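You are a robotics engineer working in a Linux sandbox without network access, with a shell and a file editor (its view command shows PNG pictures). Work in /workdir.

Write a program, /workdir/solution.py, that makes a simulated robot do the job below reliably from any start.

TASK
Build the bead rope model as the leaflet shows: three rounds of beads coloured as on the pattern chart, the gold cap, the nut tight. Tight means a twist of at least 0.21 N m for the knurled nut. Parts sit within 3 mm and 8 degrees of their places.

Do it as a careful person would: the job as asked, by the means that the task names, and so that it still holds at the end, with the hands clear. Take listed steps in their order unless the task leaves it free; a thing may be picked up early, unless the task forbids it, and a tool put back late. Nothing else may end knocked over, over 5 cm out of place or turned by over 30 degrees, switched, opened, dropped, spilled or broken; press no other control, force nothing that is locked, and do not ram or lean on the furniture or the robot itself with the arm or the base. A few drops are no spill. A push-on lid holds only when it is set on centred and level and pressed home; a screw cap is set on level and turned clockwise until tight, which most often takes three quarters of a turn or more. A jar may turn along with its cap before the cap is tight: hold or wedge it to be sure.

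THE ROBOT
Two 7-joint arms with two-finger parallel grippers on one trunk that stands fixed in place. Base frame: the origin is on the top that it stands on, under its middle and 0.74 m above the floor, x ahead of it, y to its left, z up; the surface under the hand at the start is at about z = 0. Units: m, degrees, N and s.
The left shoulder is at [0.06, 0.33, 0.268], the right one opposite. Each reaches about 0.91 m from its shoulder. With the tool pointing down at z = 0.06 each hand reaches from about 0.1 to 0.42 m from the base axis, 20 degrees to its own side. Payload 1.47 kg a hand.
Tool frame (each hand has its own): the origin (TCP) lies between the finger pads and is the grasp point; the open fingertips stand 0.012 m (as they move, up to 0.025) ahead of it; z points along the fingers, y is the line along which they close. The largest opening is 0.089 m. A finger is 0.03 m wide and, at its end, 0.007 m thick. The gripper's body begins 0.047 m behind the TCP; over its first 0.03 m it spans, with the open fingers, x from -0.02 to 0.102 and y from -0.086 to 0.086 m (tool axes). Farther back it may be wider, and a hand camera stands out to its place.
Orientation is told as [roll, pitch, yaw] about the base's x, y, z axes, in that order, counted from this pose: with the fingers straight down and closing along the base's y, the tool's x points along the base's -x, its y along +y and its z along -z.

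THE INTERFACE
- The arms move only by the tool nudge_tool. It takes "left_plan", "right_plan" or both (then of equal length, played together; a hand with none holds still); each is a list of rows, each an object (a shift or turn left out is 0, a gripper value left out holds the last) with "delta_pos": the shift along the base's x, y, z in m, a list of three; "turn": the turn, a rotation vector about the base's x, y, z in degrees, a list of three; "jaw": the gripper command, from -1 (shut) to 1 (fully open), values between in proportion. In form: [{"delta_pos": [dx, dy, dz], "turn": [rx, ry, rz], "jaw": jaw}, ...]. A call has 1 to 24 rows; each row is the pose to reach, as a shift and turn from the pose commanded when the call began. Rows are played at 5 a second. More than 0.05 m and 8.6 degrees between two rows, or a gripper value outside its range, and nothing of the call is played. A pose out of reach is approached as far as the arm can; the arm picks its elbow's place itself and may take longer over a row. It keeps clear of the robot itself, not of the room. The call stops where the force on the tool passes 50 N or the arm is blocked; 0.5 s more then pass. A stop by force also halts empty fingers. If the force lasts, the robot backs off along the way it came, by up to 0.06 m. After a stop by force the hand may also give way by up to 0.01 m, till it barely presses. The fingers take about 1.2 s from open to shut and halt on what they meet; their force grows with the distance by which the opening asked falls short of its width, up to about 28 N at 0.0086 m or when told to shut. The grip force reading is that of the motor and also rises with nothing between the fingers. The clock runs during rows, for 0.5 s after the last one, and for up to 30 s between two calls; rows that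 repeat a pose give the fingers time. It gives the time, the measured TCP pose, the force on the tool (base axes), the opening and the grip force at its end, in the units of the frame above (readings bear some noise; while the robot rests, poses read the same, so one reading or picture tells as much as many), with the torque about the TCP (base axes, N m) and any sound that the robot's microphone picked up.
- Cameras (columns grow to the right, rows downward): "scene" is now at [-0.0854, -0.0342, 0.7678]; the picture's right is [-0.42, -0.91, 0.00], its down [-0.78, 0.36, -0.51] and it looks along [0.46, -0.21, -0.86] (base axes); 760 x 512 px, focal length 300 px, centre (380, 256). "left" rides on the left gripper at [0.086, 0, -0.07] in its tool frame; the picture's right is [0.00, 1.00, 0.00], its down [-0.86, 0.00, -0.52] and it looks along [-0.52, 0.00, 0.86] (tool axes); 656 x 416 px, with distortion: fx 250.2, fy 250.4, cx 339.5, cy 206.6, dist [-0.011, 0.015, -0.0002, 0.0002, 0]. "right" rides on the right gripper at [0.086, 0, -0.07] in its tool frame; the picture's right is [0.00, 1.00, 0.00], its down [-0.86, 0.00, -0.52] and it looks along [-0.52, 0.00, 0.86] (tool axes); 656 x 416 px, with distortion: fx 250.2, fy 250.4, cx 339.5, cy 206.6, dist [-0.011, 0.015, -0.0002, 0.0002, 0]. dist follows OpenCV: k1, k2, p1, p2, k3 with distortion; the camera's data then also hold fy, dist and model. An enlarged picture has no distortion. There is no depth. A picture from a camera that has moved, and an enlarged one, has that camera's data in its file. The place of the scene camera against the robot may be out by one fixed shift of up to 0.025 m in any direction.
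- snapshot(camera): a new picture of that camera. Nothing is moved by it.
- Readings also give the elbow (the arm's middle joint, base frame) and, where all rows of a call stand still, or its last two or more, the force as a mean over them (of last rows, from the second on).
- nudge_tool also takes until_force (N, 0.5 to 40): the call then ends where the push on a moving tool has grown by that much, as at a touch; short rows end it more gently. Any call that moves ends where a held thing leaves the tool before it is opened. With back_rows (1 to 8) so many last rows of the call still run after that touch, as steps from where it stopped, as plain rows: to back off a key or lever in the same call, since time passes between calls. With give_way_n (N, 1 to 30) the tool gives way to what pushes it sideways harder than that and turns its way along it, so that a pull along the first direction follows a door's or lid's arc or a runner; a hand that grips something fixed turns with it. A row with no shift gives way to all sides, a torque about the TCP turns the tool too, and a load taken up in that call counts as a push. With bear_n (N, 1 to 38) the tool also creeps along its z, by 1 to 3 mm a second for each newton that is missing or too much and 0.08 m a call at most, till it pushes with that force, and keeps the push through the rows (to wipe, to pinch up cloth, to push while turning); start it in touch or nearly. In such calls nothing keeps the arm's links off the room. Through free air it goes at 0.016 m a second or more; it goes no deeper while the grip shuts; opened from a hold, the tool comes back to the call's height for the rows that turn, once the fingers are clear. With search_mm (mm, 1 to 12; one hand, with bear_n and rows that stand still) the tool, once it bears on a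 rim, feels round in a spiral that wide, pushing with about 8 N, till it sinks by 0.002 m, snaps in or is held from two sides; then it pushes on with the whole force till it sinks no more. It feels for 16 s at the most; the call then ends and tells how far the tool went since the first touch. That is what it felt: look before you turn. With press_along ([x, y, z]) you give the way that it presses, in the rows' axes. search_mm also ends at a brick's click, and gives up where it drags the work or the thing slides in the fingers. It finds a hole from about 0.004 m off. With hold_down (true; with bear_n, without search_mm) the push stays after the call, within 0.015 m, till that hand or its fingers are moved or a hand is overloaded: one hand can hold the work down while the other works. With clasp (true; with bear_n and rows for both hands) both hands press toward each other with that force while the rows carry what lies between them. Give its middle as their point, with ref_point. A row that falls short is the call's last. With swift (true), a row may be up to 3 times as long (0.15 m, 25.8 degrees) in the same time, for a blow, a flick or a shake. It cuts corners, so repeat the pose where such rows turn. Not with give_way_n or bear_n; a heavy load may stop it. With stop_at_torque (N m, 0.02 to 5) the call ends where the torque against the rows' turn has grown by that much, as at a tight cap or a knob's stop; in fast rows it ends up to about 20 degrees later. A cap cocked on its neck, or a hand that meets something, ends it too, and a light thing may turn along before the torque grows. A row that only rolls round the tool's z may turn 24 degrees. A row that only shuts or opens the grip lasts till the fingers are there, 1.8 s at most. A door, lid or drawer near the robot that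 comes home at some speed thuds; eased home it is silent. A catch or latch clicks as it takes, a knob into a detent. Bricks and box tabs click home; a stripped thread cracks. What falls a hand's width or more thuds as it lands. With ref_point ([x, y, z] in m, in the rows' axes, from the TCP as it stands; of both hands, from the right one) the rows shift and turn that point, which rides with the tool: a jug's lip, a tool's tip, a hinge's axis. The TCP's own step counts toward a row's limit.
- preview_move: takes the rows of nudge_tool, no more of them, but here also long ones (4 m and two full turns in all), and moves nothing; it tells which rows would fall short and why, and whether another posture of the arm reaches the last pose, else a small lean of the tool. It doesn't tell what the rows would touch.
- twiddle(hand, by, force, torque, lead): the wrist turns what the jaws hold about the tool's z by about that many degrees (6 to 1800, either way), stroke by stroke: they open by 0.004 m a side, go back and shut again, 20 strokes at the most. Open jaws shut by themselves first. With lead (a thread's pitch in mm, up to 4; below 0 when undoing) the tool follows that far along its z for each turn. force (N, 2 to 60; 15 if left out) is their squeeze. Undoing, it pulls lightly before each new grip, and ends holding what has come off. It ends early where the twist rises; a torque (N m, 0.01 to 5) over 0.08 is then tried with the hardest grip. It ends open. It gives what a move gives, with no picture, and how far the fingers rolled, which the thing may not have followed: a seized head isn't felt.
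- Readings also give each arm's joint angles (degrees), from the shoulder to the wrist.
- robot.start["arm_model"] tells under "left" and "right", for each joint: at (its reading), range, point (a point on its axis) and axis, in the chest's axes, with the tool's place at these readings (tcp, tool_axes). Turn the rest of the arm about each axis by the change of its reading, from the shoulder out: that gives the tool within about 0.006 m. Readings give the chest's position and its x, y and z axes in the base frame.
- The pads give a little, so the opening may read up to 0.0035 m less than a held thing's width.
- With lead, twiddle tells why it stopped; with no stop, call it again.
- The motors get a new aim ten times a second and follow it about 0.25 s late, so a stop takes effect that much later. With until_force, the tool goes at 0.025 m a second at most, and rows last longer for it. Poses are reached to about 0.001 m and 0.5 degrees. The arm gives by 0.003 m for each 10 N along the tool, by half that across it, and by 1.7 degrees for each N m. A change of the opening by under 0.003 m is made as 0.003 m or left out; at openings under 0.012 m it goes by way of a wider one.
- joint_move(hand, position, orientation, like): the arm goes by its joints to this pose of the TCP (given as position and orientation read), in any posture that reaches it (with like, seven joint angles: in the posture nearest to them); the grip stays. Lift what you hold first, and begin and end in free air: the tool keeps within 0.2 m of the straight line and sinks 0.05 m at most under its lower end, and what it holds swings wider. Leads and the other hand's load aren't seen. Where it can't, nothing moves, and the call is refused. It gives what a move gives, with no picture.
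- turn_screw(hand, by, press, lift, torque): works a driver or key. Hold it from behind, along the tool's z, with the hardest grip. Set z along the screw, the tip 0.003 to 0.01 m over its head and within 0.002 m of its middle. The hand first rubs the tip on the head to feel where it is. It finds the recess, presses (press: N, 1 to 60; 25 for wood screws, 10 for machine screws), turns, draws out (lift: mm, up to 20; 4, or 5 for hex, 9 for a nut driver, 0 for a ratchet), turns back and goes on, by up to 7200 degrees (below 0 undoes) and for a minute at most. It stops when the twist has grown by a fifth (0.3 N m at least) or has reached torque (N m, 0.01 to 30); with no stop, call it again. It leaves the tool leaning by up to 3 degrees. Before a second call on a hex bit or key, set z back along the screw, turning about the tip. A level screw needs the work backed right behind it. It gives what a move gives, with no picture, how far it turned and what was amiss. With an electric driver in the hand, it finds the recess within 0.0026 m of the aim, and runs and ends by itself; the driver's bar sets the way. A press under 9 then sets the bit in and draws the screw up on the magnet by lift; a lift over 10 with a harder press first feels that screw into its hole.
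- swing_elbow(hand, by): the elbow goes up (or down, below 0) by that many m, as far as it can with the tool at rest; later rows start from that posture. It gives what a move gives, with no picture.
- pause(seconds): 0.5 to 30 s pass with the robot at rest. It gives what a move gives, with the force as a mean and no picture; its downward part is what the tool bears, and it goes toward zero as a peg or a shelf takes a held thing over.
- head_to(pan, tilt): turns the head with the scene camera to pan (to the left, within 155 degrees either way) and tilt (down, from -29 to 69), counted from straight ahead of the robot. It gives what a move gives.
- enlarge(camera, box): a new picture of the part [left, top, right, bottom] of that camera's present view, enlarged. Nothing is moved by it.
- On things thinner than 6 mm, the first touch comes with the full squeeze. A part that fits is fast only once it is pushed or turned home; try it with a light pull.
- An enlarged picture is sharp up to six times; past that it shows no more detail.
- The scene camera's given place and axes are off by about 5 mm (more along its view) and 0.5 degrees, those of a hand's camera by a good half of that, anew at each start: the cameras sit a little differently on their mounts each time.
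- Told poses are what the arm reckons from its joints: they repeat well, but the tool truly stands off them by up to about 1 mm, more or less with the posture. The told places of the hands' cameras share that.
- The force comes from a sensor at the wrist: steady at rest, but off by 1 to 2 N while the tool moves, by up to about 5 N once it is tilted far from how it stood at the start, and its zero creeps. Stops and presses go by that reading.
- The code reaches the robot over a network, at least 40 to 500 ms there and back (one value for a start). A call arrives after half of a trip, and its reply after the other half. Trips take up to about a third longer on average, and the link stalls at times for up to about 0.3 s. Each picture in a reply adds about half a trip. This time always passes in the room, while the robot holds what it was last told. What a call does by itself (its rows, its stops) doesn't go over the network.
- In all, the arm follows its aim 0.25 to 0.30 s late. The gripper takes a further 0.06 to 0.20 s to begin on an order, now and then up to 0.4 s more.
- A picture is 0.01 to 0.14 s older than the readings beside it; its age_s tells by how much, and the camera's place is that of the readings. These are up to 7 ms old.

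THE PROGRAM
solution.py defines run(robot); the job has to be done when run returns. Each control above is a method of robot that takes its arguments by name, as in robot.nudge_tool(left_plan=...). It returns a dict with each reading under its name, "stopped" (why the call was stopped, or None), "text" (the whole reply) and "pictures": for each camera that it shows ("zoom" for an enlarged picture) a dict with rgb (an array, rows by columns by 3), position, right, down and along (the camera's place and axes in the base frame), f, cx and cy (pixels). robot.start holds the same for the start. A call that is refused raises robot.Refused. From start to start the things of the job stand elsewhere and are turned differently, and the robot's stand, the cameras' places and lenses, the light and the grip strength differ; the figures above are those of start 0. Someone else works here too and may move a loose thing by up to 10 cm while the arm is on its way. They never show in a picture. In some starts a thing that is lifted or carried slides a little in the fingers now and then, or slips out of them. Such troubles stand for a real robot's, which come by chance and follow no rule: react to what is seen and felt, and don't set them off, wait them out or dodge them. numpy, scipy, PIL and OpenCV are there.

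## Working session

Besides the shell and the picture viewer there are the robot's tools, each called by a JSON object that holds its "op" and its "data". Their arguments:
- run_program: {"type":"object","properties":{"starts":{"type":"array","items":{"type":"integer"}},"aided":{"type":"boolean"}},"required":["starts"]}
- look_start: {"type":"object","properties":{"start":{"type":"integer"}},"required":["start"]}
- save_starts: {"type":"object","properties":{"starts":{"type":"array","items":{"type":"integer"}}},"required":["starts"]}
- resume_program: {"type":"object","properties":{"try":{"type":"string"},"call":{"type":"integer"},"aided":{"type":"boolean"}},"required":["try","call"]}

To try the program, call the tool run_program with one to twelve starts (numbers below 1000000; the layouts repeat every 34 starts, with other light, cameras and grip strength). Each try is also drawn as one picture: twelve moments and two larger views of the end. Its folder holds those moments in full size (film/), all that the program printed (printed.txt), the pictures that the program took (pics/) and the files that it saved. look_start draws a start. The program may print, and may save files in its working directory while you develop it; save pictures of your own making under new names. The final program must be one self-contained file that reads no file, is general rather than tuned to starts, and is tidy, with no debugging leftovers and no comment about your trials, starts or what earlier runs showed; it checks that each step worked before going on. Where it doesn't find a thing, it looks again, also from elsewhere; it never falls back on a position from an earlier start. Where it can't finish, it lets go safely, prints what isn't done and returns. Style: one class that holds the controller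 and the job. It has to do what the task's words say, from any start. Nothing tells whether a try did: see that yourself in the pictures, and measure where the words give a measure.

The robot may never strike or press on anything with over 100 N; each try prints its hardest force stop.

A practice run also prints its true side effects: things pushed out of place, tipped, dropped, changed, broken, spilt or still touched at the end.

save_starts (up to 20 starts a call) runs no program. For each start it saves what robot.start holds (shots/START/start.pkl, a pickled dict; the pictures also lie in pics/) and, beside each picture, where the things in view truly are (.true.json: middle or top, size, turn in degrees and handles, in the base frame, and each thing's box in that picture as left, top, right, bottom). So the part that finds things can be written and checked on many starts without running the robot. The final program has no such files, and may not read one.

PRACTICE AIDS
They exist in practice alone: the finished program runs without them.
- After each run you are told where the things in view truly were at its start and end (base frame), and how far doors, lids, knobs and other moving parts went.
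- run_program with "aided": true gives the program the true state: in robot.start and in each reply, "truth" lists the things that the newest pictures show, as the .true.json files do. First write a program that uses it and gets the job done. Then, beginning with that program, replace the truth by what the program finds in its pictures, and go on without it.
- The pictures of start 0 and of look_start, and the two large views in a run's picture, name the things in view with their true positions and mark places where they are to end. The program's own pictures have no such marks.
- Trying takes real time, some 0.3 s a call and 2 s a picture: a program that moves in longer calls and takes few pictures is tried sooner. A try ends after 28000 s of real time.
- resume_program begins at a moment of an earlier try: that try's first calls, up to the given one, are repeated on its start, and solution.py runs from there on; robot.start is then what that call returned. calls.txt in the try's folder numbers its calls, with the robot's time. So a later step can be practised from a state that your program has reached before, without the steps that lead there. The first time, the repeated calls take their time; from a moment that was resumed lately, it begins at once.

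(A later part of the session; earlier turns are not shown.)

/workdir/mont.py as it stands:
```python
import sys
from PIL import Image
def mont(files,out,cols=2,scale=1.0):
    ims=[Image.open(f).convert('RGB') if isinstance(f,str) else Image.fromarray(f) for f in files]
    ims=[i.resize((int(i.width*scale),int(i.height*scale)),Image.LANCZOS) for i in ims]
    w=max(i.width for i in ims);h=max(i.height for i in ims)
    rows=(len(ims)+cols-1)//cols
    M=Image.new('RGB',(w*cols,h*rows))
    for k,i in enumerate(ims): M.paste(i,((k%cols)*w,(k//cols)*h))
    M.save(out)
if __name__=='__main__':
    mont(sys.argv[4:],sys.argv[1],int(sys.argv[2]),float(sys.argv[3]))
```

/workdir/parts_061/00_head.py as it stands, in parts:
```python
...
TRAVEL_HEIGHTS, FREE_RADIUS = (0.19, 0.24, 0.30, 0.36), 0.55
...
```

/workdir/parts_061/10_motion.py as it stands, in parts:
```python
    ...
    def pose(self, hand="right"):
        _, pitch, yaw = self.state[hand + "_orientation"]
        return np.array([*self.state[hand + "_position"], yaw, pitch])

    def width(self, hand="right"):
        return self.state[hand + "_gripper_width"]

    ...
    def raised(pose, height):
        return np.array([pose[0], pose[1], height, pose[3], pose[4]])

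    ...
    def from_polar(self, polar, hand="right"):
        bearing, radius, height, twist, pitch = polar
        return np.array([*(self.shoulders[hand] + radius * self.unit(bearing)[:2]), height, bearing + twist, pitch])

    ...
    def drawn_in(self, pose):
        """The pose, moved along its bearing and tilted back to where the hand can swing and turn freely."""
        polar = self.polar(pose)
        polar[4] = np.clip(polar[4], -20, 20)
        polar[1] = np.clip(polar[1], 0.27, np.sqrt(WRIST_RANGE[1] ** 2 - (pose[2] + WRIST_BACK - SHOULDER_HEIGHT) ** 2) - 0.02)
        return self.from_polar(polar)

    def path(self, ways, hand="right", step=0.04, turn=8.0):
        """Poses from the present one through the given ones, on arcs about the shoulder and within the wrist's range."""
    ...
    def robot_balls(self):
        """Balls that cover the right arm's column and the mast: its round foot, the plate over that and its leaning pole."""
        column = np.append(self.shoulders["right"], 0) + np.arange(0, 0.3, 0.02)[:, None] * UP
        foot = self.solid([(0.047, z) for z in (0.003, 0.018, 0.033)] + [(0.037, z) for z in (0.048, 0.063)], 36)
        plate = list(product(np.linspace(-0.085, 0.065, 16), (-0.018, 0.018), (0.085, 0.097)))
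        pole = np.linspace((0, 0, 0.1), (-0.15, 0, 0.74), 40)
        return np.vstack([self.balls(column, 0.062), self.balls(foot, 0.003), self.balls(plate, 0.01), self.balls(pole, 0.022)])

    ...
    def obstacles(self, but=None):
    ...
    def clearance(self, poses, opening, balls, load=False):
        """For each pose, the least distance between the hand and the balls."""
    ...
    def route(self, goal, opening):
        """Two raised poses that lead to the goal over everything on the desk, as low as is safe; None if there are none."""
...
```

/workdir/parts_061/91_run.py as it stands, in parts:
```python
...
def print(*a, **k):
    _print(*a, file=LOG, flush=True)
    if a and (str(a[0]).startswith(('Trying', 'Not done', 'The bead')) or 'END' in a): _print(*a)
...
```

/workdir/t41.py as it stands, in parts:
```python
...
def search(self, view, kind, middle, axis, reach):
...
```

View /workdir/v/a.png

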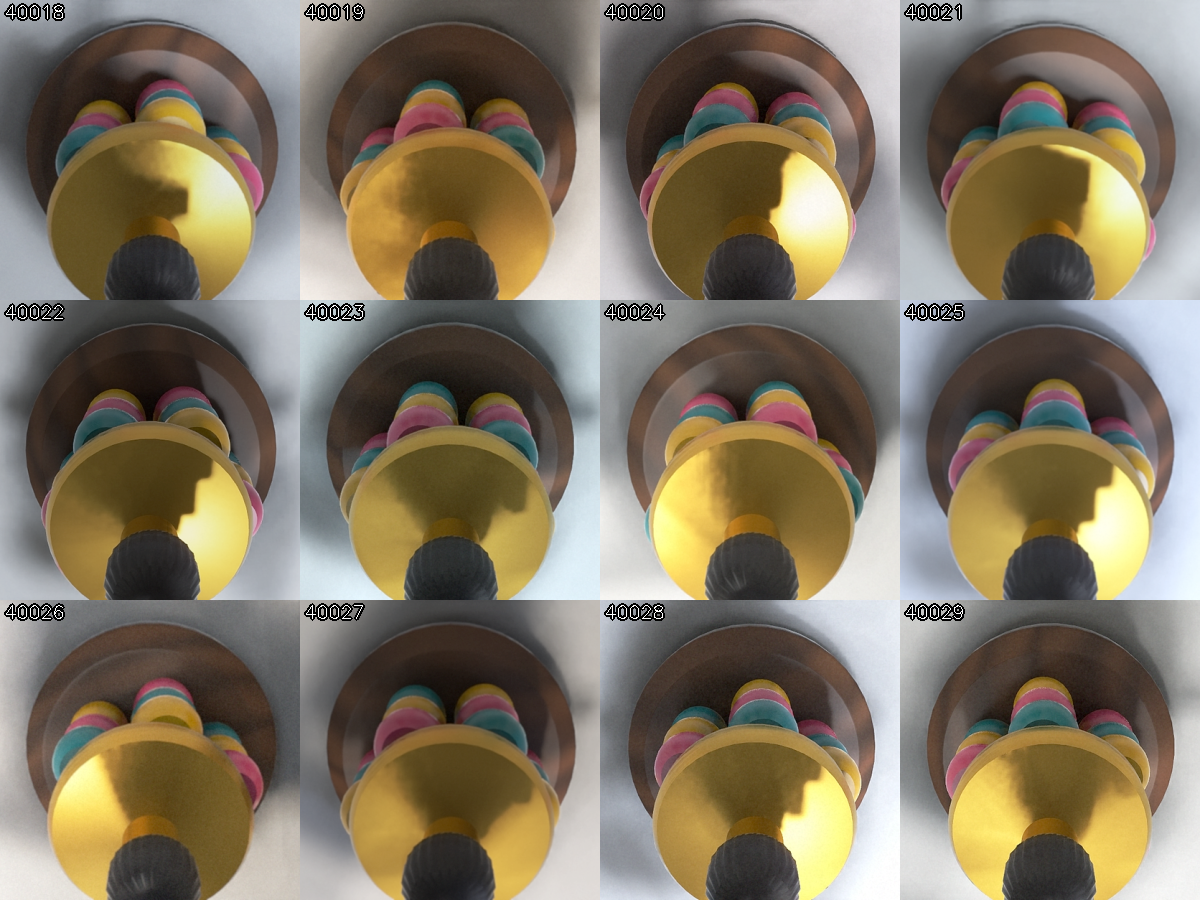

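```bash
cd /workdir && sed -n 1130,1660p solution.py
```

```text
            if all(pose is not None for pose in boards.values()):
                self.boards = boards
                place = self.spot_stand(views)
            if place is not None:
                break
        self.must(place is not None, "the leaflet, the chart or the stand wasn't found")
        self.stand = np.append(place, 0)
        self.calibrate()
        pose = self.find_board("leaflet", views)
        self.boards["leaflet"] = self.boards["leaflet"] if pose is None else pose
        self.study_chart(views)
        self.stand[2] -= 60 * np.round((self.stand[2] - self.boards["chart"][2]) / 60)
        self.look_round(views)


    # ------------------------------------------------------------------ taking a part

    @staticmethod
    def must(condition, trouble):
        if not condition:
            raise RuntimeError(trouble)

    def has_lost(self):
        return self.held is not None and self.width() < GRIP_OPENING + 0.004

    def move(self, *ways, **options):
        """A move that has to end where it was sent, with whatever the hand holds."""
        stopped = self.go(*ways, **options)
        self.must(not self.has_lost(), "a part slipped out of the fingers")
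        self.must(not stopped, f"the hand was stopped on its way: {stopped}")
        miss = self.pose() - ways[-1]
        self.fell_short = np.linalg.norm(miss[:3]) > 0.008 or np.abs((miss[3:] + 180) % 360 - 180).max() > 5
        self.must(not self.fell_short, "the arm fell short")

    def follow(self, ways, **options):
        """Goes along a route, with the elbow set right at each of its raised poses."""
        self.must(ways is not None, "no free way was found")
        for way in ways:
            self.move(way, **options)
            self.right_posture()
            self.must(self.state["right_joint angles"][5] > 0, "the wrist has flipped over")

    def travel(self, goal):
        self.follow(self.route(goal, self.width()))
        self.move(goal)

    @staticmethod
    def lies(thing):
        return thing.axis[2] < 0.8

    def grip_poses(self, thing, yaws, grips, depth=0.005):
        """The workable poses that have a part between the fingertips; a grip is a pitch and an offset along the tool's x."""
        part, poses = PARTS[thing.kind], []
        middle = np.append(thing.place[:2], part.radius if self.lies(thing) else part.middle)
        for yaw, (pitch, offset) in product(yaws, grips):
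            axes = self.axes_of([0, 0, 0, yaw, pitch])
            if middle[2] + (axes @ [-offset, 0, depth])[2] > 0.015 * abs(axes[2, 0]):
                poses.append([*(middle - axes @ [offset, 0, self.fingertip(part.width) - depth]), yaw, pitch])
        return self.workable(np.reshape(poses, (-1, 5)))

    def grips(self, thing, offset):
        """Groups of poses for taking a part, from the best (upright, or so that it can be stood up) to the last resort."""
        yaws = self.bearing(thing.place) + TWISTS
        if self.lies(thing):
            ends = np.array([0, 180] if thing.kind in COLOURS and thing.axis[2] < 0.3 else [180])
            yield self.grip_poses(thing, np.degrees(np.arctan2(thing.axis[1], thing.axis[0])) + ends, [(-15, -0.007)])
        else:
            yield self.grip_poses(thing, yaws, [(0, offset)], PARTS[thing.kind].depth)
        for pitches in ((-2, 2), (-10, 10), (-20, 20), (-30, 30), (40, 50)):
            yield self.grip_poses(thing, yaws, [(pitch, -0.005 * np.sign(pitch)) for pitch in pitches])
        yield self.grip_poses(thing, np.append(yaws, yaws + 5), list(product(range(-35, 51, 5), (-0.011, 0.011))))

    def plan_grip(self, things, offset, twist):
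        """The one of these things that is easiest to take, with the grip's pose and the way there; None if there is none."""
        def effort(pose):
            sideways = self.axes_of(pose)[:, 2] @ self.unit(self.bearing(pose) + 90)
            return abs(self.polar(pose)[3] - twist) / 100 + 5 * np.linalg.norm(pose[:2] - self.stand[:2]) + 15 * abs(sideways)

        for least, *groups in zip([0.003] * 6 + [0], *(self.grips(thing, offset) for thing in things)):
            options = []
            for thing, poses in zip(things, groups):
                gaps = self.clearance(poses, PARTS[thing.kind].width + SPARE_OPENING, self.obstacles(but=thing))
                options += [(effort(pose) - 1000 * min(gap, 0.012), thing, pose) for pose, gap in zip(poses, gaps) if gap > least]
            marks = list(self.grip_marks)
            for _, thing, pose in sorted(options, key=lambda option: option[0]):
                if sum((np.abs(pose - other) < [0.02, 0.02, 0.02, 25, 1]).all() for other in marks) > 1:
                    continue
                marks += [pose, pose]
                ways = self.route(pose + HOVER, PARTS[thing.kind].width + SPARE_OPENING)
                if ways is not None:
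                    return thing, pose, ways
        return None

    def open_to_reach(self, thing, pose):
        """Tells whether the arm reaches a grip. Opened wider, the fingers are shorter and may go nearer to the robot."""
        ways, balls = [pose + HOVER, pose], self.obstacles(but=thing)
        if self.in_reach(ways):
            return True
        for opening in (0.06, 0.075, WIDEST_OPENING):
            if self.clearance(self.path(ways, step=0.02), opening, balls).min() < 0.002:
                break
            self.set_opening(opening)
            if self.in_reach(ways):
                return True
        return False

    def take(self, kind, offset, twist):
        """Tries once to pick up a part of this kind; a part that isn't as expected is only noted.

        A grip gets a mark when the hand sets out for it and another when it is tried; two marks rule it out.
        """
        part = PARTS[kind]
        opening = part.width + SPARE_OPENING
        plan = self.plan_grip(self.of_kind(kind), offset, twist)
        if plan is None:
            self.things, self.grip_marks = [thing for thing in self.things if thing.kind != kind], []
            raise RuntimeError(f"no {kind} part was found within reach")
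        thing, pose, ways = plan
        planned, axis = thing.place, thing.axis

        def unchanged():
            self.notice()
            return (self.stand_sure and any(other is thing for other in self.things)
                    and np.linalg.norm(thing.place - planned) < 0.004 + 0.3 * part.radius
                    and self.clearance([pose], opening, self.obstacles(but=thing))[0] > 0)

        self.grip_marks.append(pose)
        self.follow(ways, opening=opening)
        if not unchanged():
            return
        self.grip_marks.append(pose)
        if not self.open_to_reach(thing, pose):
            return
        opening = self.width()
        self.move(pose + HOVER)
        if not unchanged():
            self.grip_marks.pop()
            return
        fit = self.fit_resting(self.look_closely(thing.place + self.solid([(part.radius + 0.025, 0)], 12)), thing)
        if fit is None:
            self.forget(thing)
            return
        thing.place, thing.axis = np.append(fit.middle[:2], BLOB_HEIGHT), fit.axis
        if (fit.axis @ axis if kind == "nut" else abs(fit.axis @ axis)) < 0.92:
            return
        pose = pose + np.append(thing.place - planned, [0, 0])
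        self.move(pose + HOVER / 2)
        self.go(pose, step=0.004, until_force=6)
        if self.pose()[2] < pose[2] + 0.003:
            self.set_opening(GRIP_OPENING)
        if not (part.height if self.lies(thing) else part.width) - 0.004 < self.width() < part.width + 0.004:
            self.set_opening(opening)
            self.move(pose + HOVER)
            self.notice()
            return
        place, axes = self.tool()
        axis = fit.axis @ axes
        self.held = SimpleNamespace(kind=kind, middle=(fit.middle - place) @ axes * [1, 0, 1],
                                    axis=-axis if kind in COLOURS and 0.4 * axis[0] < axis[2] else axis)
        self.forget(thing)
        self.grip_marks = []
        self.move(pose - np.append(HOVER[2] * axes[:, 2], [0, 0]))

    # ------------------------------------------------------------------ a part in the hand

    def held_points(self, tool, margin):
        """Points round the held part, in the base frame."""
        part, (place, axes) = PARTS[self.held.kind], tool
        turn = Rotation.align_vectors([self.held.axis], [UP])[0]
        points = self.solid(part.shape + part.rings, 16) - part.middle * UP
        points *= 1 + margin / np.linalg.norm(points, axis=1, keepdims=True)
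        return place + (self.held.middle + turn.apply(points)) @ axes.T

    @staticmethod
    def upright_pitch(held):
        return np.degrees(np.arctan2(held.axis[0], -held.axis[2]))

    def is_askew(self, held):
        """Tells whether a part sits too askew in the hand to be put on the stand."""
        return abs(self.upright_pitch(held)) > 13 or abs(held.axis[1]) > 0.1

    def held_pose(self, held, foot, yaw, pitch=None):
        """The pose at this yaw that has the held part upright with its foot at this place."""
        pose = np.array([0, 0, 0, yaw, self.upright_pitch(held) if pitch is None else pitch])
        pose[:3] = foot + PARTS[held.kind].middle * UP - self.axes_of(pose) @ held.middle
        return pose

    def held_foot(self):
        place, axes = self.tool()
        return place + axes @ (self.held.middle - PARTS[self.held.kind].middle * self.held.axis)

    def let_go(self, spare):
        self.set_opening(self.width() + spare)
        self.held = None

    def plan_rest(self):
        """A pose that sets the held part on a free spot of the desk, as nearly upright as the grip allows."""
        part, balls, pitch = PARTS[self.held.kind], self.obstacles(), self.upright_pitch(self.held)
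        spots = self.pin_foot(None) + self.solid([(radius, 0) for radius in np.arange(0.13, 0.3, 0.02)], 40)
        sides = ConvexHull(self.visited + [self.stand[:2]]).equations
        spots = spots[(spots[:, :2] @ sides[:, :2].T + sides[:, 2]).max(1) < 0.02]
        room = (np.linalg.norm(spots[:, None] + BLOB_HEIGHT * UP - balls[:, :3], axis=2) - balls[:, 3]).min(1) - part.radius
        spots = spots[np.argsort(np.abs(self.polar_radius(spots) - 0.45) / 10 - np.minimum(room, 0.05))[:12]]
        tilts = [np.clip(pitch, -30, 63), *range(-24, 57, 8)] if abs(self.held.axis[1]) < 0.5 else [0]
        for tilt in sorted(tilts, key=lambda other: -np.cos(np.radians(other - pitch))):
            poses = self.workable(np.array([self.held_pose(self.held, spot, self.bearing(spot) + twist, tilt)
                                            for spot in spots for twist in TWISTS[1::3]]))
            gaps = self.clearance(poses, part.width + SPARE_OPENING, balls, load=True)
            costs = np.abs([self.polar(pose)[3] - 180 for pose in poses]) / 1e5 - gaps
            for k in np.argsort(costs)[:8]:
                if gaps[k] > 0.005 and self.route(poses[k] + HOVER, self.width()) is not None:
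                    return poses[k]
        raise RuntimeError("no free spot was found to put a part down")

    def put_down(self):
        """Puts the held part on the desk, to be gripped anew."""
        pose = self.plan_rest()
        self.travel(pose + HOVER)
        self.move(pose + HOVER / 2)
        self.go(pose - 0.1 * HOVER, step=0.003, until_force=3)
        place, axes = self.tool()
        place = np.append((place + axes @ self.held.middle)[:2], BLOB_HEIGHT)
        self.things.append(SimpleNamespace(kind=self.held.kind, place=place, axis=UP))
        self.let_go(SPARE_OPENING)
        self.move(self.pose() + HOVER)

    # ------------------------------------------------------------------ putting a part on the stand

    def deepest(self, held, pin, yaw):
        """How low the foot of a held bead can go along its pin at this yaw, with the fingers clear of the other pins."""
        heights = np.arange(PIN_TOP + 0.005, PIN_TOP - 0.0201, -0.001)
        poses = self.held_pose(held, self.pin_foot(pin), yaw) + heights[:, None] * [0, 0, 1, 0, 0]
        gaps = self.clearance(poses, BEAD.width + 0.004, np.vstack([self.stand_balls(), self.room_balls()]))
        return heights[max(np.cumprod(gaps > 0.001).sum() - 1, 0)]

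    def next_yaw(self, yaws):
        """The first of these yaws over the stand that hasn't had its two tries in the present step."""
        tries = (np.abs((np.subtract.outer(yaws, self.tried_yaws) + 180) % 360 - 180) < 12).sum(1)
        return yaws[np.argmin(tries // 2)]

    def plan_seat(self, held, pin):
        """The yaw at which a bead can be lowered farthest along its pin."""
        inward = self.stand[2] + 60.0 * pin + 180
        yaws = inward + np.concatenate([np.arange(-30, 31, 5.0), np.arange(150, 211, 5.0)])
        yaws = self.workable(np.array([self.held_pose(held, self.pin_foot(pin), yaw) for yaw in yaws]))[:, 3]
        self.must(len(yaws), "a pin is out of reach")
        return self.next_yaw(sorted(yaws, key=lambda yaw: max(self.deepest(held, pin, yaw), PIN_TOP - 0.015)
                                    + 1e-5 * abs(yaw - inward) + 1e-4 * abs((yaw - inward + 90) % 180 - 90)))

    def line_up(self, pin, yaw):
        """Brings the held part just over a pin, by eye; tells whether that worked."""
        top = ROD_TOP if pin is None else PIN_TOP
        self.tried_yaws.append(yaw)
        self.travel(self.held_pose(self.held, self.pin_foot(pin) + (ROD_TOP + 0.025) * UP, yaw))
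        for _ in range(5):
            view = self.look_closely(np.vstack([self.stand_points(), self.held_points(self.tool(), 0.008)]))
            self.must(not self.has_lost(), "a part slipped out of the fingers")
            held = self.fit_held(view)
            self.held = held or self.held
            if not self.track_stand(view):
                return False
            if held is None or self.is_askew(held):
                self.put_down()
                return False
            pose = self.held_pose(held, self.pin_foot(pin) + (top + 0.005) * UP, yaw)
            close = (np.abs(pose - self.pose())[:3] < [0.003, 0.003, 0.006]).all()
            if pose[2] < self.pose()[2] - 0.01:
                self.move(self.raised(pose, self.pose()[2]))
                self.move(pose, step=0.005, until_force=6)
            self.settle(pose)
            if close:
                return True
        return False

    def lower(self, pin, yaw, height):
        """Lowers the held part along a pin till its foot is at this height or it is stopped; gives the height reached."""
        self.go(self.held_pose(self.held, self.pin_foot(pin) + height * UP, yaw), step=0.003, until_force=4)
        return self.held_foot()[2]

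    def lower_on_rod(self, yaw, seat, limit):
        """Lowers the held part toward its seat; tells whether it is on the rod with its foot under the limit.

        Where it is stopped higher up, the hand feels round for the part's hole.
        """
        if self.lower(None, yaw, seat - 0.004) > limit and not self.has_lost():
            self.order("nudge_tool", right_plan=[{}] * 2, bear_n=6, search_mm=3)
        foot = self.held_foot()
        return foot[2] < limit and np.linalg.norm(foot[:2] - self.stand[:2]) < 2 * ROD_RADIUS

    def seen_at(self, kind, middle, view):
        """Tells whether a part of this kind shows in the view, upright with its middle at this place."""
        fit = self.fit_part(view, kind, middle, UP, np.eye(3)[[0, 1, 2, 0, 1]], [0.001, 0.001, 0.001, 2, 2], (6, 3, 2))
        return bool(fit.share > 0.4 and self.colour_share(view, kind, middle) > 0.55
                    and np.linalg.norm(fit.middle - middle) < 0.004 and fit.axis[2] > np.cos(np.radians(7)))

    def confirm(self, test):
        """Looks at the stand from above, from one side after another, till a view passes the test."""
        twist = self.polar(self.pose())[3]
        for turn in (0, 60, 120):
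            if turn or np.linalg.norm(self.pose()[:3] - np.append(self.stand[:2], VIEW_HEIGHT)) > 0.06:
                view = self.above_stand(twist + turn * np.sign(175 - twist))
            else:
                view = self.look_closely(self.stand_points())
            if self.track_stand(view) and test(view):
                return True
        return False

    def check_bead(self, pin):
        """Counts the next bead of a pin as put on if it shows there."""
        level = self.filled[pin]
        self.filled[pin] += self.confirm(lambda view: self.seen_at(self.plan[level][pin], self.bead_seat(pin, level), view))

    def check_cap(self):
        self.capped = True
        self.capped = self.confirm(lambda view: self.seen_at("cap", self.pin_foot(None) + (CAP_SEAT + CAP.middle) * UP, view))

    def check_nut(self):
        """Looks for the nut on the rod: on the cap if it was run down, else anywhere along the thread."""
        heights = NUT_SEAT + NUT.middle + np.array([0] if self.snug else [0.005, 0.001])
        self.nut_on = self.confirm(lambda view: any(self.seen_at("nut", self.pin_foot(None) + z * UP, view) for z in heights))
        self.snug = self.snug and self.nut_on

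    def thread_bead(self, pin):
        """Tries once to put the held bead on its pin."""
        yaw = self.plan_seat(self.held, pin)
        if not self.line_up(pin, yaw):
            return
        goal = min(self.deepest(self.held, pin, yaw), PIN_TOP - 0.006)
        entered = self.lower(pin, yaw, goal) < PIN_TOP - 0.004
        if entered or self.has_lost():
            self.let_go(0.005)
        self.move(self.raised(self.pose(), 0.18), step=0.02)
        if self.held is None:
            self.check_bead(pin)
        else:
            self.stand_sure = False

    def put_cap(self):
        """Tries once to put the held cap on the centre rod."""
        yaw = self.next_yaw(self.bearing(self.stand) + np.array([90, 130, 170]))
        if not self.line_up(None, yaw):
            return
        if self.lower_on_rod(yaw, CAP_SEAT, CAP_SEAT + 0.004) or self.has_lost():
            self.let_go(0.01)
        self.move(self.raised(self.pose(), VIEW_HEIGHT), step=0.02)
        if self.held is None:
            self.check_cap()

    # ------------------------------------------------------------------ the nut

    def turn_nut(self, degrees, rest):
        """Turns the gripped nut clockwise about the rod, pressing on it so that the stand keeps still; gives the torque felt.

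        The hand yields to sideways forces; rest is the reading from before the nut bore on anything.
        """
        rod = (self.pin_foot(None) - self.tool()[0]) * [1, 1, 0]
        shift = 0.00012 * np.subtract(self.state["right_wrist_force"], rest["right_wrist_force"]) * [1, 1, 0]
        rows = [{"turn": [0, 0, -angle], "delta_pos": shift.tolist()} for angle in range(5, degrees + 1, 5)]
        reply = self.order("nudge_tool", right_plan=rows, ref_point=rod.tolist(), bear_n=NUT_PRESS)
        self.must(not reply["stopped"], f"the hand was stopped while turning the nut: {reply['stopped']}")
        return reply["right_ft_torque"][2] - rest["right_ft_torque"][2]

    def leave_nut(self):
        self.set_opening(NUT.width + 0.012)
        self.move(self.raised(self.pose(), VIEW_HEIGHT), step=0.02)
        self.right_posture()
        self.check_nut()

    def put_nut(self):
        """Tries once to set the held nut on the rod and to start it on the thread."""
        yaw = self.next_yaw(self.bearing(self.stand) + np.array([270, 235, 200]))
        if not self.line_up(None, yaw):
            return
        rest = dict(self.state)
        if self.lower_on_rod(yaw, NUT_SEAT, ROD_TOP - 0.0015) and not self.has_lost():
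            self.held, self.nut_on = None, True
            self.turn_nut(90, rest)
            self.leave_nut()
        else:
            self.move(self.raised(self.pose(), VIEW_HEIGHT), step=0.02)
            self.put_down()

    def grip_nut(self):
        """Grips the nut on the rod from above; gives the reading from just before."""
        yaw = self.next_yaw(self.bearing(self.stand) + NUT_TWISTS)
        self.tried_yaws.append(yaw)
        self.travel(np.array([*self.stand[:2], VIEW_HEIGHT, yaw, 0]))
        self.must(self.track_stand(self.look_closely(self.stand_points())), "the stand isn't where it was")
        pose = np.array([*self.stand[:2], NUT_GRIP, yaw, 0])
        self.move(pose + HOVER / 2, opening=NUT.width + 0.01)
        self.move(pose, step=0.005, until_force=6)
        self.must(not self.settle(pose), "the hand was stopped at the nut")
        rest = self.order("pause", seconds=0.5)
        self.set_opening(GRIP_OPENING)
        self.must(abs(self.width() - NUT.width) < 0.004, "the nut isn't between the fingers")
        self.tried_yaws.pop()
        return rest

    def run_down_nut(self):
        """Spins the nut down the thread for some turns, or till it is snug."""
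        self.grip_nut()
        self.snug = bool(self.order("twiddle", hand="right", by=1800, force=15, torque=0.07, lead=1)["stopped"])
        self.leave_nut()

    def tighten_nut(self):
        """Turns the snug nut on in short steps, till it has borne an ample torque or the pads slide off."""
        rest = self.grip_nut()
        for _ in range(int(self.polar(self.pose())[3] - 5) // 25):
            if self.pose()[2] < NUT_GRIP - 0.005 or self.nut_bore(AMPLE_TORQUE, 3):
                break
            self.torques.append(self.turn_nut(25, rest))
        self.leave_nut()

    def nut_bore(self, torque, times):
        return sum(felt >= torque for felt in self.torques) >= times

    def is_tight(self):
        """Tells whether the nut has borne an ample torque or, in many steps, at least a sufficient one."""
        return self.snug and (self.nut_bore(AMPLE_TORQUE, 3) or len(self.torques) >= 15 and self.nut_bore(TIGHT_TORQUE, 3))

    # ------------------------------------------------------------------ the job

    def fetch(self, kind, pin):
        """Tries once to pick up a part, with the grip that suits its place on the stand."""
        offset, twist = 0.0, 180.0
        if pin is not None:
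            depth = self.fingertip(BEAD.width) - BEAD.depth
            yaw = self.plan_seat(SimpleNamespace(kind=kind, middle=np.array([-0.002, 0, depth]), axis=-UP), pin)
            offset = 0.005 * np.sign(self.unit(yaw) @ (self.pin_foot(pin) - self.pin_foot(None)))
            twist = (yaw - self.bearing(self.stand)) % 360
        self.take(kind, offset, twist)

    def add(self, kind, pin, put_on, check):
        """Tries once to fetch a part and to put it on. One that is missing on the desk is also sought on the stand."""
        if self.held is None:
            if self.missing() > self.not_found or not self.of_kind(kind):
                self.look_round()
            needed = self.still_needed(kind)
            if len(self.of_kind(kind)) < needed:
                check()
            if self.still_needed(kind) == needed and self.stand_sure:
                self.fetch(kind, pin)
        if self.held is not None and self.is_askew(self.held):
            self.put_down()
        elif self.held is not None:
            put_on()

    def fasten_nut(self):
        """Takes the nut one stage farther."""
        if not self.nut_on:
            self.torques = []
            self.add("nut", None, self.put_nut, self.check_nut)
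        elif not self.snug:
            self.run_down_nut()
        else:
            self.tighten_nut()

    def recover(self):
        """Gets the hand clear after a mishap and looks at what lies under it; an arm that fell short starts anew from home."""
        if self.has_lost() or self.nut_on:
            self.let_go(0.03)
        self.go(self.raised(self.pose(), max(self.pose()[2], VIEW_HEIGHT)), step=0.02)
        if self.plan is not None:
            self.notice()
        if self.is_wound_up():
            self.unwind()
        elif self.fell_short:
            self.travel(self.home())

    def persist(self, step, done, tries=16):
        """Repeats a step, recovering from each mishap, till it is seen to be done; tells whether it is."""
        troubles, troubled, self.tried_yaws = [], False, []
        for _ in range(tries):
            try:
                if troubled:
                    troubled = False
                    self.recover()
                if self.plan is not None and not self.stand_sure:
                    self.measure_stand()
                if not done():
                    step()
                if done():
                    return True
            except (RuntimeError, ValueError, self.robot.Refused) as trouble:
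                troubles, troubled = troubles + [str(trouble)], True
                if troubles.count(str(trouble)) > 5:
                    break
                print(f"Trying again: {trouble}")
        return False

    def build(self):
        """Takes the leaflet's steps in their order, up to the first that can't be done."""
        if not self.persist(self.survey, lambda: self.plan is not None, tries=3):
            return
        for level, pin in product(range(3), (0, 2, 4, 1, 3, 5)):
            step = partial(self.add, self.plan[level][pin], pin, partial(self.thread_bead, pin), partial(self.check_bead, pin))
            if not self.persist(step, lambda: self.filled[pin] > level):
                return
        if self.persist(partial(self.add, "cap", None, self.put_cap, self.check_cap), lambda: self.capped):
            self.persist(self.fasten_nut, self.is_tight, tries=24)

    def finish(self):
        """Puts down what the hand may still hold, lifts it clear and tells what isn't done."""
        def lift_clear():
            self.recover()
            if self.held is not None:
                self.put_down()
            self.go(self.raised(self.pose(), max(self.pose()[2], TRAVEL_HEIGHTS[2])))

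        self.stand_sure = True
        self.persist(lift_clear, lambda: self.held is None and self.pose()[2] > TRAVEL_HEIGHTS[1], tries=4)
        steps = {f"round {level + 1} of the beads": min(self.filled) > level for level in range(3)}
        steps.update({"the gold cap": self.capped, "the nut on the rod": self.nut_on, "the nut tight": self.is_tight()})
        missing = [name for name, done in steps.items() if not done]
        if missing:
            print("Not done: " + ", ".join(missing))
        else:
            print(f"The bead rope model is built and its nut is tight: it bore {max(self.torques):.2f} N m.")


def run(robot):
    job = BeadRope(robot)
    job.build()
    job.finish()
```

View /workdir/runs/061_start40022/film.png

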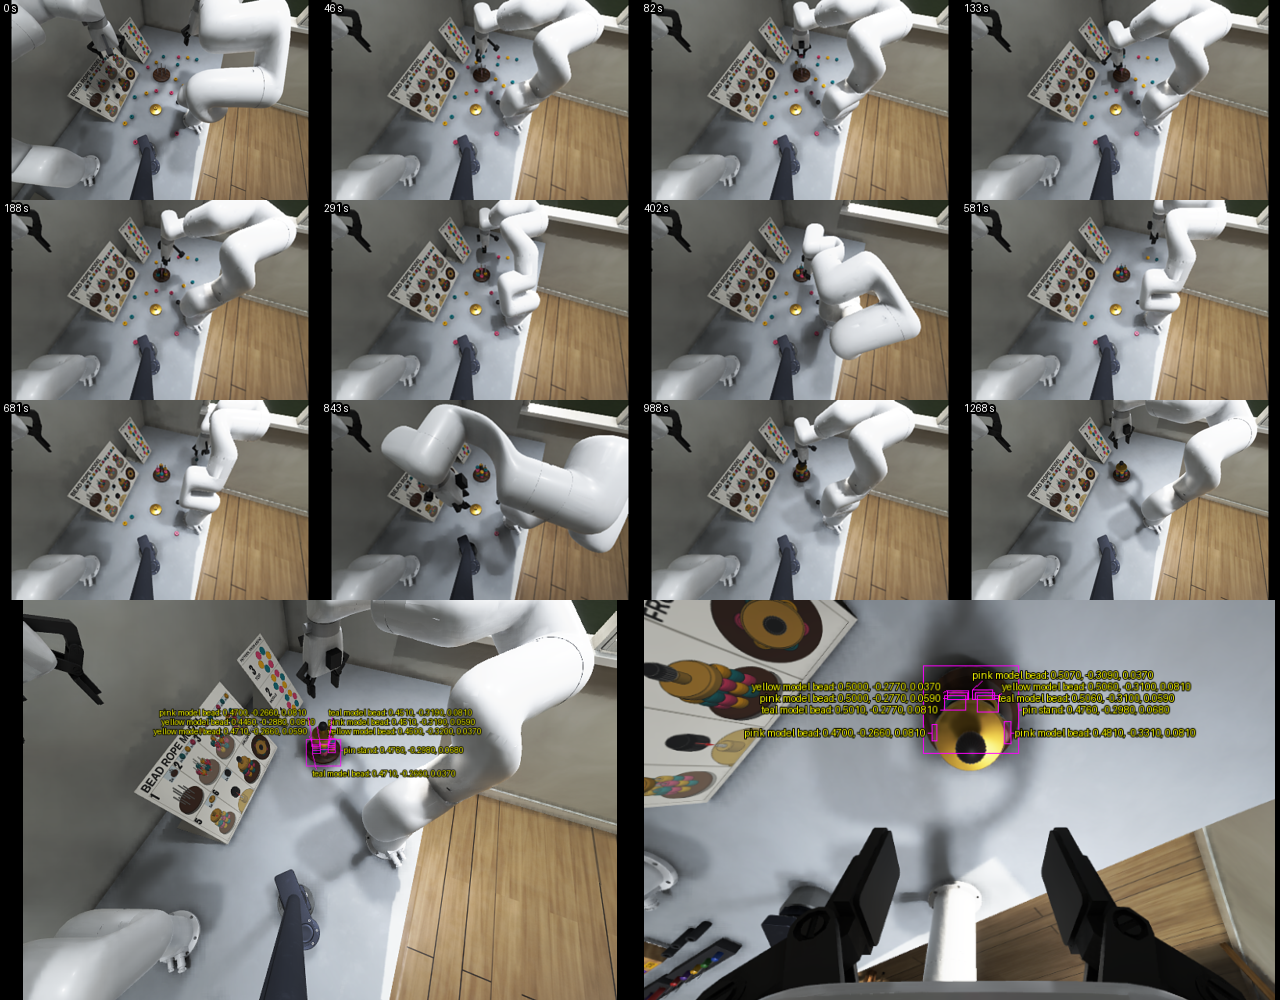

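```bash
cd /workdir && head -5 runs/061_start40022/calls.txt | cut -c1-250; awk '{print}' runs/061_start40022/calls.txt | python3 -c "
import sys,re
prev=0
L=sys.stdin.read().splitlines()
for i,l in enumerate(L):
    m=re.search(r'([0-9.]+) s',l)
    if m:
        t=float(m.group(1))
        if t-prev>9: print('GAP',round(t-prev,1),l[:200])
        prev=t
"; cat mkres.py
```

```text
1 2.6 s nudge_tool
2 4.6 s nudge_tool
3 4.8 s snapshot
4 7.2 s nudge_tool
5 7.4 s snapshot
GAP 31.9 651 890.3 s nudge_tool
GAP 66.1 787 1144.1 s twiddle
GAP 63.6 804 1232.1 s twiddle
# mkres.py run start picture|end tailfile : solution.py that takes up the memory saved with that picture
import sys,pickle,base64,zlib,glob
run,start,n,tail=sys.argv[1:5]
d='/workdir/runs/%03d_start%d'%(int(run),int(start))
if n=='end':
    mem=pickle.load(open(d+'/end.mem','rb')); st=pickle.load(open(sorted(glob.glob(d+'/p*.pkl'))[-1],'rb'))[1]
else: _,st,_,mem=pickle.load(open(d+'/p%03d.pkl'%int(n),'rb'))
blob=base64.b64encode(zlib.compress(pickle.dumps((mem,st)))).decode()
src=''.join(open(f).read() for f in sorted(glob.glob('parts/[0-8]*.py')))+open('parts/90_dev.py').read()+open('parts/91_run.py').read().split('def run(robot)')[0]
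src+='''
import base64, zlib
def run(robot):
    spy = Spy(robot); s = spy.job = Dev.__new__(Dev); mem, st = pickle.loads(zlib.decompress(base64.b64decode(%r)))
    mem.pop('n', None); s.__dict__.update(mem); s.__dict__.setdefault('failed_grips', []); s.__dict__.setdefault('arm', robot.start['arm_model']['right']); s.robot = spy; s.state = st; s.order('pause', seconds=0.5)
    try:
        trial(s)
    except Exception:
        traceback.print_exc(limit=-3, file=__import__('sys').stdout)
    pickle.dump(s.memory(), open('end.mem', 'wb')); s.log('END calls', spy.count, s.filled)
'''%blob+open(tail).read()
open('solution.py','w').write(src)
```

```bash
cd /workdir && sed -n 632,668p runs/061_start40022/calls.txt | tr '\n' ';'; echo; ls runs/061_start40022/pics | wc -l; ls runs/061_start40022/pics | grep png | awk -F_ '{print $1}' | tr '\n' ' ' | cut -c1-1500; ls runs/061_start40022/film; cat off.py
```

```text
632 834.8 s nudge_tool;633 836.4 s nudge_tool;634 837.6 s pause;635 837.7 s enlarge;636 840.1 s nudge_tool;637 843.3 s nudge_tool;638 844.8 s joint_move;639 846.1 s joint_move;640 847.4 s joint_move;641 847.6 s snapshot;642 847.9 s preview_move;643 850.4 s nudge_tool;644 850.6 s snapshot;645 851.9 s pause;646 852.0 s enlarge;647 853.2 s nudge_tool;648 855.5 s nudge_tool;649 857.2 s nudge_tool;650 858.4 s nudge_tool;651 890.3 s nudge_tool;652 890.5 s snapshot;653 893.5 s nudge_tool;654 898.0 s nudge_tool;655 899.3 s joint_move;656 900.5 s joint_move;657 901.7 s joint_move;658 903.9 s nudge_tool;659 904.8 s nudge_tool;660 908.0 s nudge_tool;661 909.5 s nudge_tool;662 910.6 s nudge_tool;663 912.3 s nudge_tool;664 915.4 s nudge_tool;665 915.6 s snapshot;666 915.9 s preview_move;667 917.2 s nudge_tool;668 917.4 s snapshot;
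320
000 000 000 003 006 008 011 013 016 021 023 028 031 036 038 043 045 051 058 061 063 075 082 092 096 099 101 112 121 128 136 139 141 151 159 170 173 176 179 189 194 201 204 208 210 220 228 238 244 247 249 259 265 273 276 279 281 291 296 306 310 314 316 325 333 339 346 349 351 360 369 378 382 385 387 396 405 411 415 417 422 425 427 436 443 450 456 459 461 471 476 482 487 491 493 502 510 520 526 529 531 543 551 560 564 568 570 576 582 585 587 599 607 616 619 622 624 634 642 650 654 656 663 666 668 679 684 690 697 700 702 709 722 725 727 736 743 749 752 755 757 766 774 784 787 790 792 806 809 811 821 826 836 841 852 858 870 875 889 892 
00_0s.png
01_46s.png
02_82s.png
03_133s.png
04_188s.png
05_291s.png
06_402s.png
07_581s.png
08_681s.png
09_843s.png
10_988s.png
11_1268s.png
import numpy as np, cv2, time, json, pickle, glob, copy, sys
from mont import mont
exec(''.join(open(f).read() for f in sorted(glob.glob('/workdir/parts/[0-8]*.py'))))
np.set_printoptions(precision=4,suppress=True,linewidth=200)
def rundir(run,start): return '/workdir/runs/%03d_start%d'%(run,start)
def L(run,start,n,job=None):
    """job and view of picture n"""
    pic,st,truth,mem=pickle.load(open(rundir(run,start)+'/p%03d.pkl'%n,'rb'))
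    j=job or BeadRope.__new__(BeadRope)
    if job is None: j.__dict__.update(mem)
    j.state=st; j.truth=truth
    v=j.make_view(pic,'right'); v.n=n
    return j,v
def count(run,start): return len(glob.glob(rundir(run,start)+'/p*.pkl'))
def u8(v,g=1): return np.uint8(np.clip(np.maximum(v.rgb,0)**g*255,0,255))
def dots(im,P,c=(0,0,255),r=1):
    for p in np.reshape(P,(-1,2)):
        if abs(p).max()<3000: cv2.circle(im,(int(round(p[0])),int(round(p[1]))),r,c,-1)
    return im
def label(im,t):
    cv2.putText(im,str(t),(4,18),0,0.6,(0,0,0),3); cv2.putText(im,str(t),(4,18),0,0.6,(255,255,255),1); return im
R=lambda x,k=1: None if x is None else np.round(np.asarray(x,float)*k,1).tolist()
```

```bash
cd /workdir && ./mk.sh && cat parts/90_dev.py | head -80
```

```text
1744 solution.py


# ---------------- development tail
import pickle, time, traceback, copy
np.set_printoptions(precision=4, suppress=True, linewidth=200)
T0 = time.time()
class Cut(Exception): pass
class Dev(BeadRope):
    n = 0
    truth = None
    quiet = ()
    def log(self, *a):
        print('%6.1f' % self.state['time_s'], *a)
    def memory(self):
        return {k: copy.deepcopy(v) for k, v in self.__dict__.items() if k not in ('robot', 'state')}
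    def order(self, control, **kw):
        r = super().order(control, **kw)
        if control == 'twiddle' or r.get('stopped') or r.get('sound') or 'short' in r['text'] or 'heard' in r['text'] or 'sound' in r['text']:
            self.log('REPLY', control, str(r.get('stopped'))[:90], r.get('sound'), '|', ' / '.join(l for l in r['text'].split('\n') if not l.startswith(('left_', 'right_j', 'right_e', 'right_o', 'right_f', 'stopped in', 'right joints', 'chest', 'time_s', 'head', 'truth')))[:600])
        return r
    def make_view(self, picture, hand='right'):
        self.n += 1
        st = {k: v for k, v in self.state.items() if k not in ('pictures', 'arm_model', 'text', 'truth')}
        pickle.dump((picture, st, self.truth, self.memory()), open('p%03d.pkl' % self.n, 'wb'))
        v = super().make_view(picture, hand); v.n = self.n
        return v
    def true(self, name, near):
        c = [t for t in self.truth or [] if name in t['name']]
        if not c: return None
        t = min(c, key=lambda t: np.linalg.norm(np.array(t['centre']) - near))
        return np.array(t['centre']), t['yaw'], t['tilt']

class Spy:
    def __init__(self, robot):
        self._r = robot; self.start = robot.start; self.Refused = robot.Refused; self.job = None; self.count = 0
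    def __getattr__(self, name):
        f = getattr(self._r, name)
        def g(**kw):
            if self.count > 2200 or time.time() - T0 > 2400: raise Cut('dev limit')
            r = f(**kw); self.count += 1
            if name in ('snapshot', 'enlarge'): self.job.truth = r.get('truth')
            return r
        return g

def wrap(name, show):
    f = getattr(BeadRope, name)
    def g(self, *a, **kw):
        r = f(self, *a, **kw)
        s = show(self, r, *a, **kw)
        if s is not None: self.log('c%d p%d' % (self.robot.count, self.n), name, s)
        return r
    setattr(Dev, name, g)
R = lambda x, k=1: None if x is None else np.round(np.asarray(x, float) * k, 1).tolist()
```

{"op": "run_program", "data": {"starts": [40022], "aided": true}}

```text
start 40022: the program ran to its end; ended at 1228 s after 798 calls; force stops 0; side effects: none; picture: runs/062_start40022/film.png
truly, at the start (base frame, m): pin stand middle [0.476, -0.298, 0.068], turned -140.0 degrees; pink model bead middle [0.593, -0.512, 0.011], turned 163.0 degrees; yellow model bead middle [0.392, -0.378, 0.011], turned -152.0 degrees; teal model bead middle [0.652, -0.396, 0.011], turned 48.0 degrees; pink model bead middle [0.025, -0.195, 0.011], turned 1.0 degrees; yellow model bead middle [0.314, -0.405, 0.011], turned -88.0 degrees; teal model bead middle [0.316, -0.482, 0.011], turned 66.0 degrees; teal model bead middle [0.503, -0.636, 0.011], turned -103.0 degrees; pink model bead middle [0.297, -0.295, 0.011], turned -135.0 degrees; yellow model bead middle [0.215, 0.075, 0.011], turned -161.0 degrees; teal model bead middle [0.24, 0.021, 0.011], turned 74.0 degrees; pink model bead middle [0.079, 0.05, 0.011], turned 56.0 degrees; yellow model bead middle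 [0.553, -0.578, 0.011], turned 91.0 degrees; yellow model bead middle [0.616, -0.314, 0.011], turned -103.0 degrees; teal model bead middle [0.519, -0.463, 0.011], turned -160.0 degrees; pink model bead middle [0.595, -0.23, 0.011], turned -178.0 degrees
truly, at the end (base frame, m): pin stand middle [0.476, -0.298, 0.068], turned -140.0 degrees; pink model bead middle [0.501, -0.276, 0.059], turned -162.0 degrees; yellow model bead middle [0.45, -0.319, 0.037], turned -116.0 degrees; teal model bead middle [0.482, -0.331, 0.037], turned 71.0 degrees; pink model bead middle [0.481, -0.331, 0.081], turned -107.0 degrees; yellow model bead middle [0.47, -0.265, 0.059], turned -63.0 degrees; teal model bead middle [0.506, -0.309, 0.059], turned 119.0 degrees; teal model bead middle [0.45, -0.319, 0.081], turned -46.0 degrees; pink model bead middle [0.451, -0.319, 0.059], turned -126.0 degrees; yellow model bead middle [0.445, -0.288, 0.081], turned 145.0 degrees; teal model bead middle [0.501, -0.277, 0.081], turned 12.0 degrees; pink model bead middle [0.469, -0.266, 0.081], turned -80.0 degrees; yellow model bead middle [0.506, -0.31, 0.081], turned 177.0 degrees; yellow model bead middle [0.5, -0.277, 0.037], turned -72.0 degrees; teal model bead middle [0.47, -0.266, 0.037], turned -121.0 degrees; pink model bead middle [0.506, -0.309, 0.037], turned 175.0 degrees
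Trying again: no free spot was found to put a part down
The bead rope model is built and its nut is tight: it bore 0.52 N m.
1227.7 END 762 s real, calls 798 [3, 3, 3, 3, 3, 3] True True True [17.0, 26.0, 31.0, 52.0]
```

```bash
cd /workdir && cp final_061.py solution.py; grep -n -B12 -A10 "no free spot" runs/062_start40022/log.txt | cut -c1-220
```

```text
190- 768.3 c578 p116 take (0.0268, [-4.7, -0.0, 17.3])
191- 777.5 c585 p117 fit_held [0.88, [-4.1, 0.0, 16.9], [-0.6, -0.6], 'true', [-5.0, -0.3, 18.2], 0]
192- 777.5 c585 p117 fit_stand [475.6, -297.9, -20.1]
193- 787.4 c593 p118 fit_held [0.92, [-4.1, -0.0, 16.8], [-0.6, -0.2], 'true', [-5.0, -0.2, 17.6], 0]
194- 787.4 c593 p118 fit_stand [475.7, -298.3, -20.2]
195- 790.6 c595 p118 lower (3, [92.0, 92.1], [-0.3, 0.5, 0.7])
196- 794.5 c599 p119 fit_stand [475.7, -298.0, -20.1]
197- 794.5 c599 p119 seen_at (True, 'yellow', 0.75, [-0.0, -0.1, 2.1], [-0.1, 0.1])
198- 794.5 c599 p119 confirm (True, [3, 3, 3, 2, 3, 2])
199- 794.5 c599 p119 plan_grip ('pink', [24.6, -195.5], [180.0, -20.0], [0.36, 0.36], np.float64(-0.005))
200- 809.1 c610 p122 fit_resting (0.86, [0.3, -0.1], [0.0, -0.0, 1.0])
201- 815.7 c614 p122 take (0.0279, [5.1, 0.0, 19.7])
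202:Trying again: no free spot was found to put a part down
203- 847.6 c616 p123 recover (2, [475.7, -298.0, -20.1])
204- 864.9 REPLY nudge_tool stopped in row 13 (right hand): the force on the tool changed by as much as was asked; the None | right_position: [0.5009, -0.4465, 0.0317] / right_wrist_force: [-0.6, 0.5, 1.0] / right_grippe
205- 867.6 c626 p123 put_down (3, [475.7, -298.0, -20.1])
206- 867.6 c626 p123 plan_grip ('pink', [499.1, -446.1], [90.6, 0.0], [0.19, 0.19], np.float64(-0.005))
207- 875.5 c634 p126 fit_resting (0.81, [-0.2, -0.2], [0.0, 0.0, 1.0])
208- 882.1 c638 p126 take (0.0268, [-5.0, -0.0, 17.1])
209- 887.6 c643 p127 fit_held [0.94, [-5.0, 0.0, 16.0], [-2.4, -0.4], 'true', [-4.9, -0.4, 17.3], 2]
210- 887.6 c643 p127 fit_stand [475.6, -298.2, -20.0]
211- 897.7 c651 p128 fit_held [0.95, [-4.9, -0.0, 15.9], [-2.4, -0.3], 'true', [-4.6, -0.0, 17.2], 0]
212- 897.7 c651 p128 fit_stand [475.5, -297.8, -20.0]
```

```bash
cd /workdir && cat > t70.py <<'E'
from off import *
j,v=L(62,40022,123)
print(j.pose(), j.held, j.width())
p=j.pose().copy()
balls=j.obstacles(); rb=j.robot_balls()
goal=np.array([0.5009,-0.4465,0.09,180,-20.])
for z in (0.075,0.09,0.12,0.15,0.2):
    q=j.raised(p,z)
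    j.state['right_position']=q[:3].tolist()
    t=time.time(); r=j.route(goal,j.width())
    print(z,'clear',j.clearance([q],j.width(),balls,True),'route',r, round(time.time()-t,2))
j.state['right_position']=[p[0],p[1],0.085]
start=j.pose()
def gates(pose,height):
    polar=j.polar(j.drawn_in(j.raised(pose,max(height,pose[2]))))
    shifts=[(0,0),(15,0),(30,0)] if polar[0]>55 else [(0,0),(5,0),(0,0.6*(polar[1]-0.35))]
    return [j.from_polar(polar-[a,i,0,0,0]) for a,i in shifts]
print(j.polar(start))
for h in TRAVEL_HEIGHTS:
    for g in gates(start,h):
        P=j.path([g,gates(goal,h)[0],goal],step=0.02)
        c=j.clearance(P,j.width(),balls,True); k=c.argmin()
        print(h,g,round(c.min(),4),k,len(P),P[k])
E
python3 t70.py
```

```text
[  0.0197  -0.1726   0.2005 -75.4    -20.1   ] namespace(kind='pink', middle=array([0.0051, 0.    , 0.0197]), axis=array([-0.3376,  0.0052, -0.9413])) 0.0279
0.075 clear [0.0066] route None 0.49
0.09 clear [0.0072] route None 0.45
0.12 clear [0.0084] route None 0.43
0.15 clear [0.0099] route None 0.42
0.2 clear [0.0129] route (array([  0.1328,  -0.07  ,   0.36  , 254.6   , -20.    ]), array([  0.5009,  -0.4465,   0.36  , 180.    , -20.    ])) 0.41
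[104.3612   0.1625   0.085  180.2388 -20.1   ]
0.19 [ -0.007   -0.0684   0.19   284.6    -20.    ] -0.022 2 62 [  0.0097  -0.1335   0.1244 284.6    -20.0625]
0.19 [  0.063  -0.06    0.19  269.6   -20.   ] -0.0181 2 57 [  0.0277  -0.1343   0.12   279.6    -20.0667]
0.19 [  0.1328  -0.07     0.19   254.6    -20.    ] -0.01 1 53 [  0.0318  -0.1502   0.1041 279.1455 -20.0818]
0.24 [ -0.007   -0.0684   0.24   284.6    -20.    ] -0.022 2 67 [  0.0117  -0.1414   0.1315 284.6    -20.07  ]
0.24 [  0.063  -0.06    0.24  269.6   -20.   ] -0.017 2 62 [  0.0258  -0.1413   0.1273 280.5091 -20.0727]
0.24 [  0.1328  -0.07     0.24   254.6    -20.    ] -0.0083 1 57 [  0.0307  -0.152    0.1108 279.6    -20.0833]
0.3 [ -0.007   -0.0684   0.3    284.6    -20.    ] -0.022 4 73 [  0.0094  -0.1325   0.1677 284.6    -20.0615]
0.3 [  0.063  -0.06    0.3   269.6   -20.   ] -0.0152 2 67 [  0.0246  -0.1461   0.1346 281.1385 -20.0769]
0.3 [  0.1328  -0.07     0.3    254.6    -20.    ] -0.0078 1 62 [  0.0289  -0.1549   0.1157 280.3143 -20.0857]
0.36 [ -0.007   -0.0684   0.36   284.6    -20.    ] -0.022 5 78 [  0.009   -0.1309   0.195  284.6    -20.06  ]
0.36 [  0.063  -0.06    0.36  269.6   -20.   ] -0.0121 3 73 [  0.0251  -0.1439   0.1537 280.85   -20.075 ]
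0.36 [  0.1328  -0.07     0.36   254.6    -20.    ] -0.005 2 68 [  0.0314  -0.1508   0.1335 279.3059 -20.0824]
```

```bash
cd /workdir && md5sum solution.py final_061.py
```

```text
8882594a7a827ff31fc22fde83c81560  solution.py
8882594a7a827ff31fc22fde83c81560  final_061.py
```

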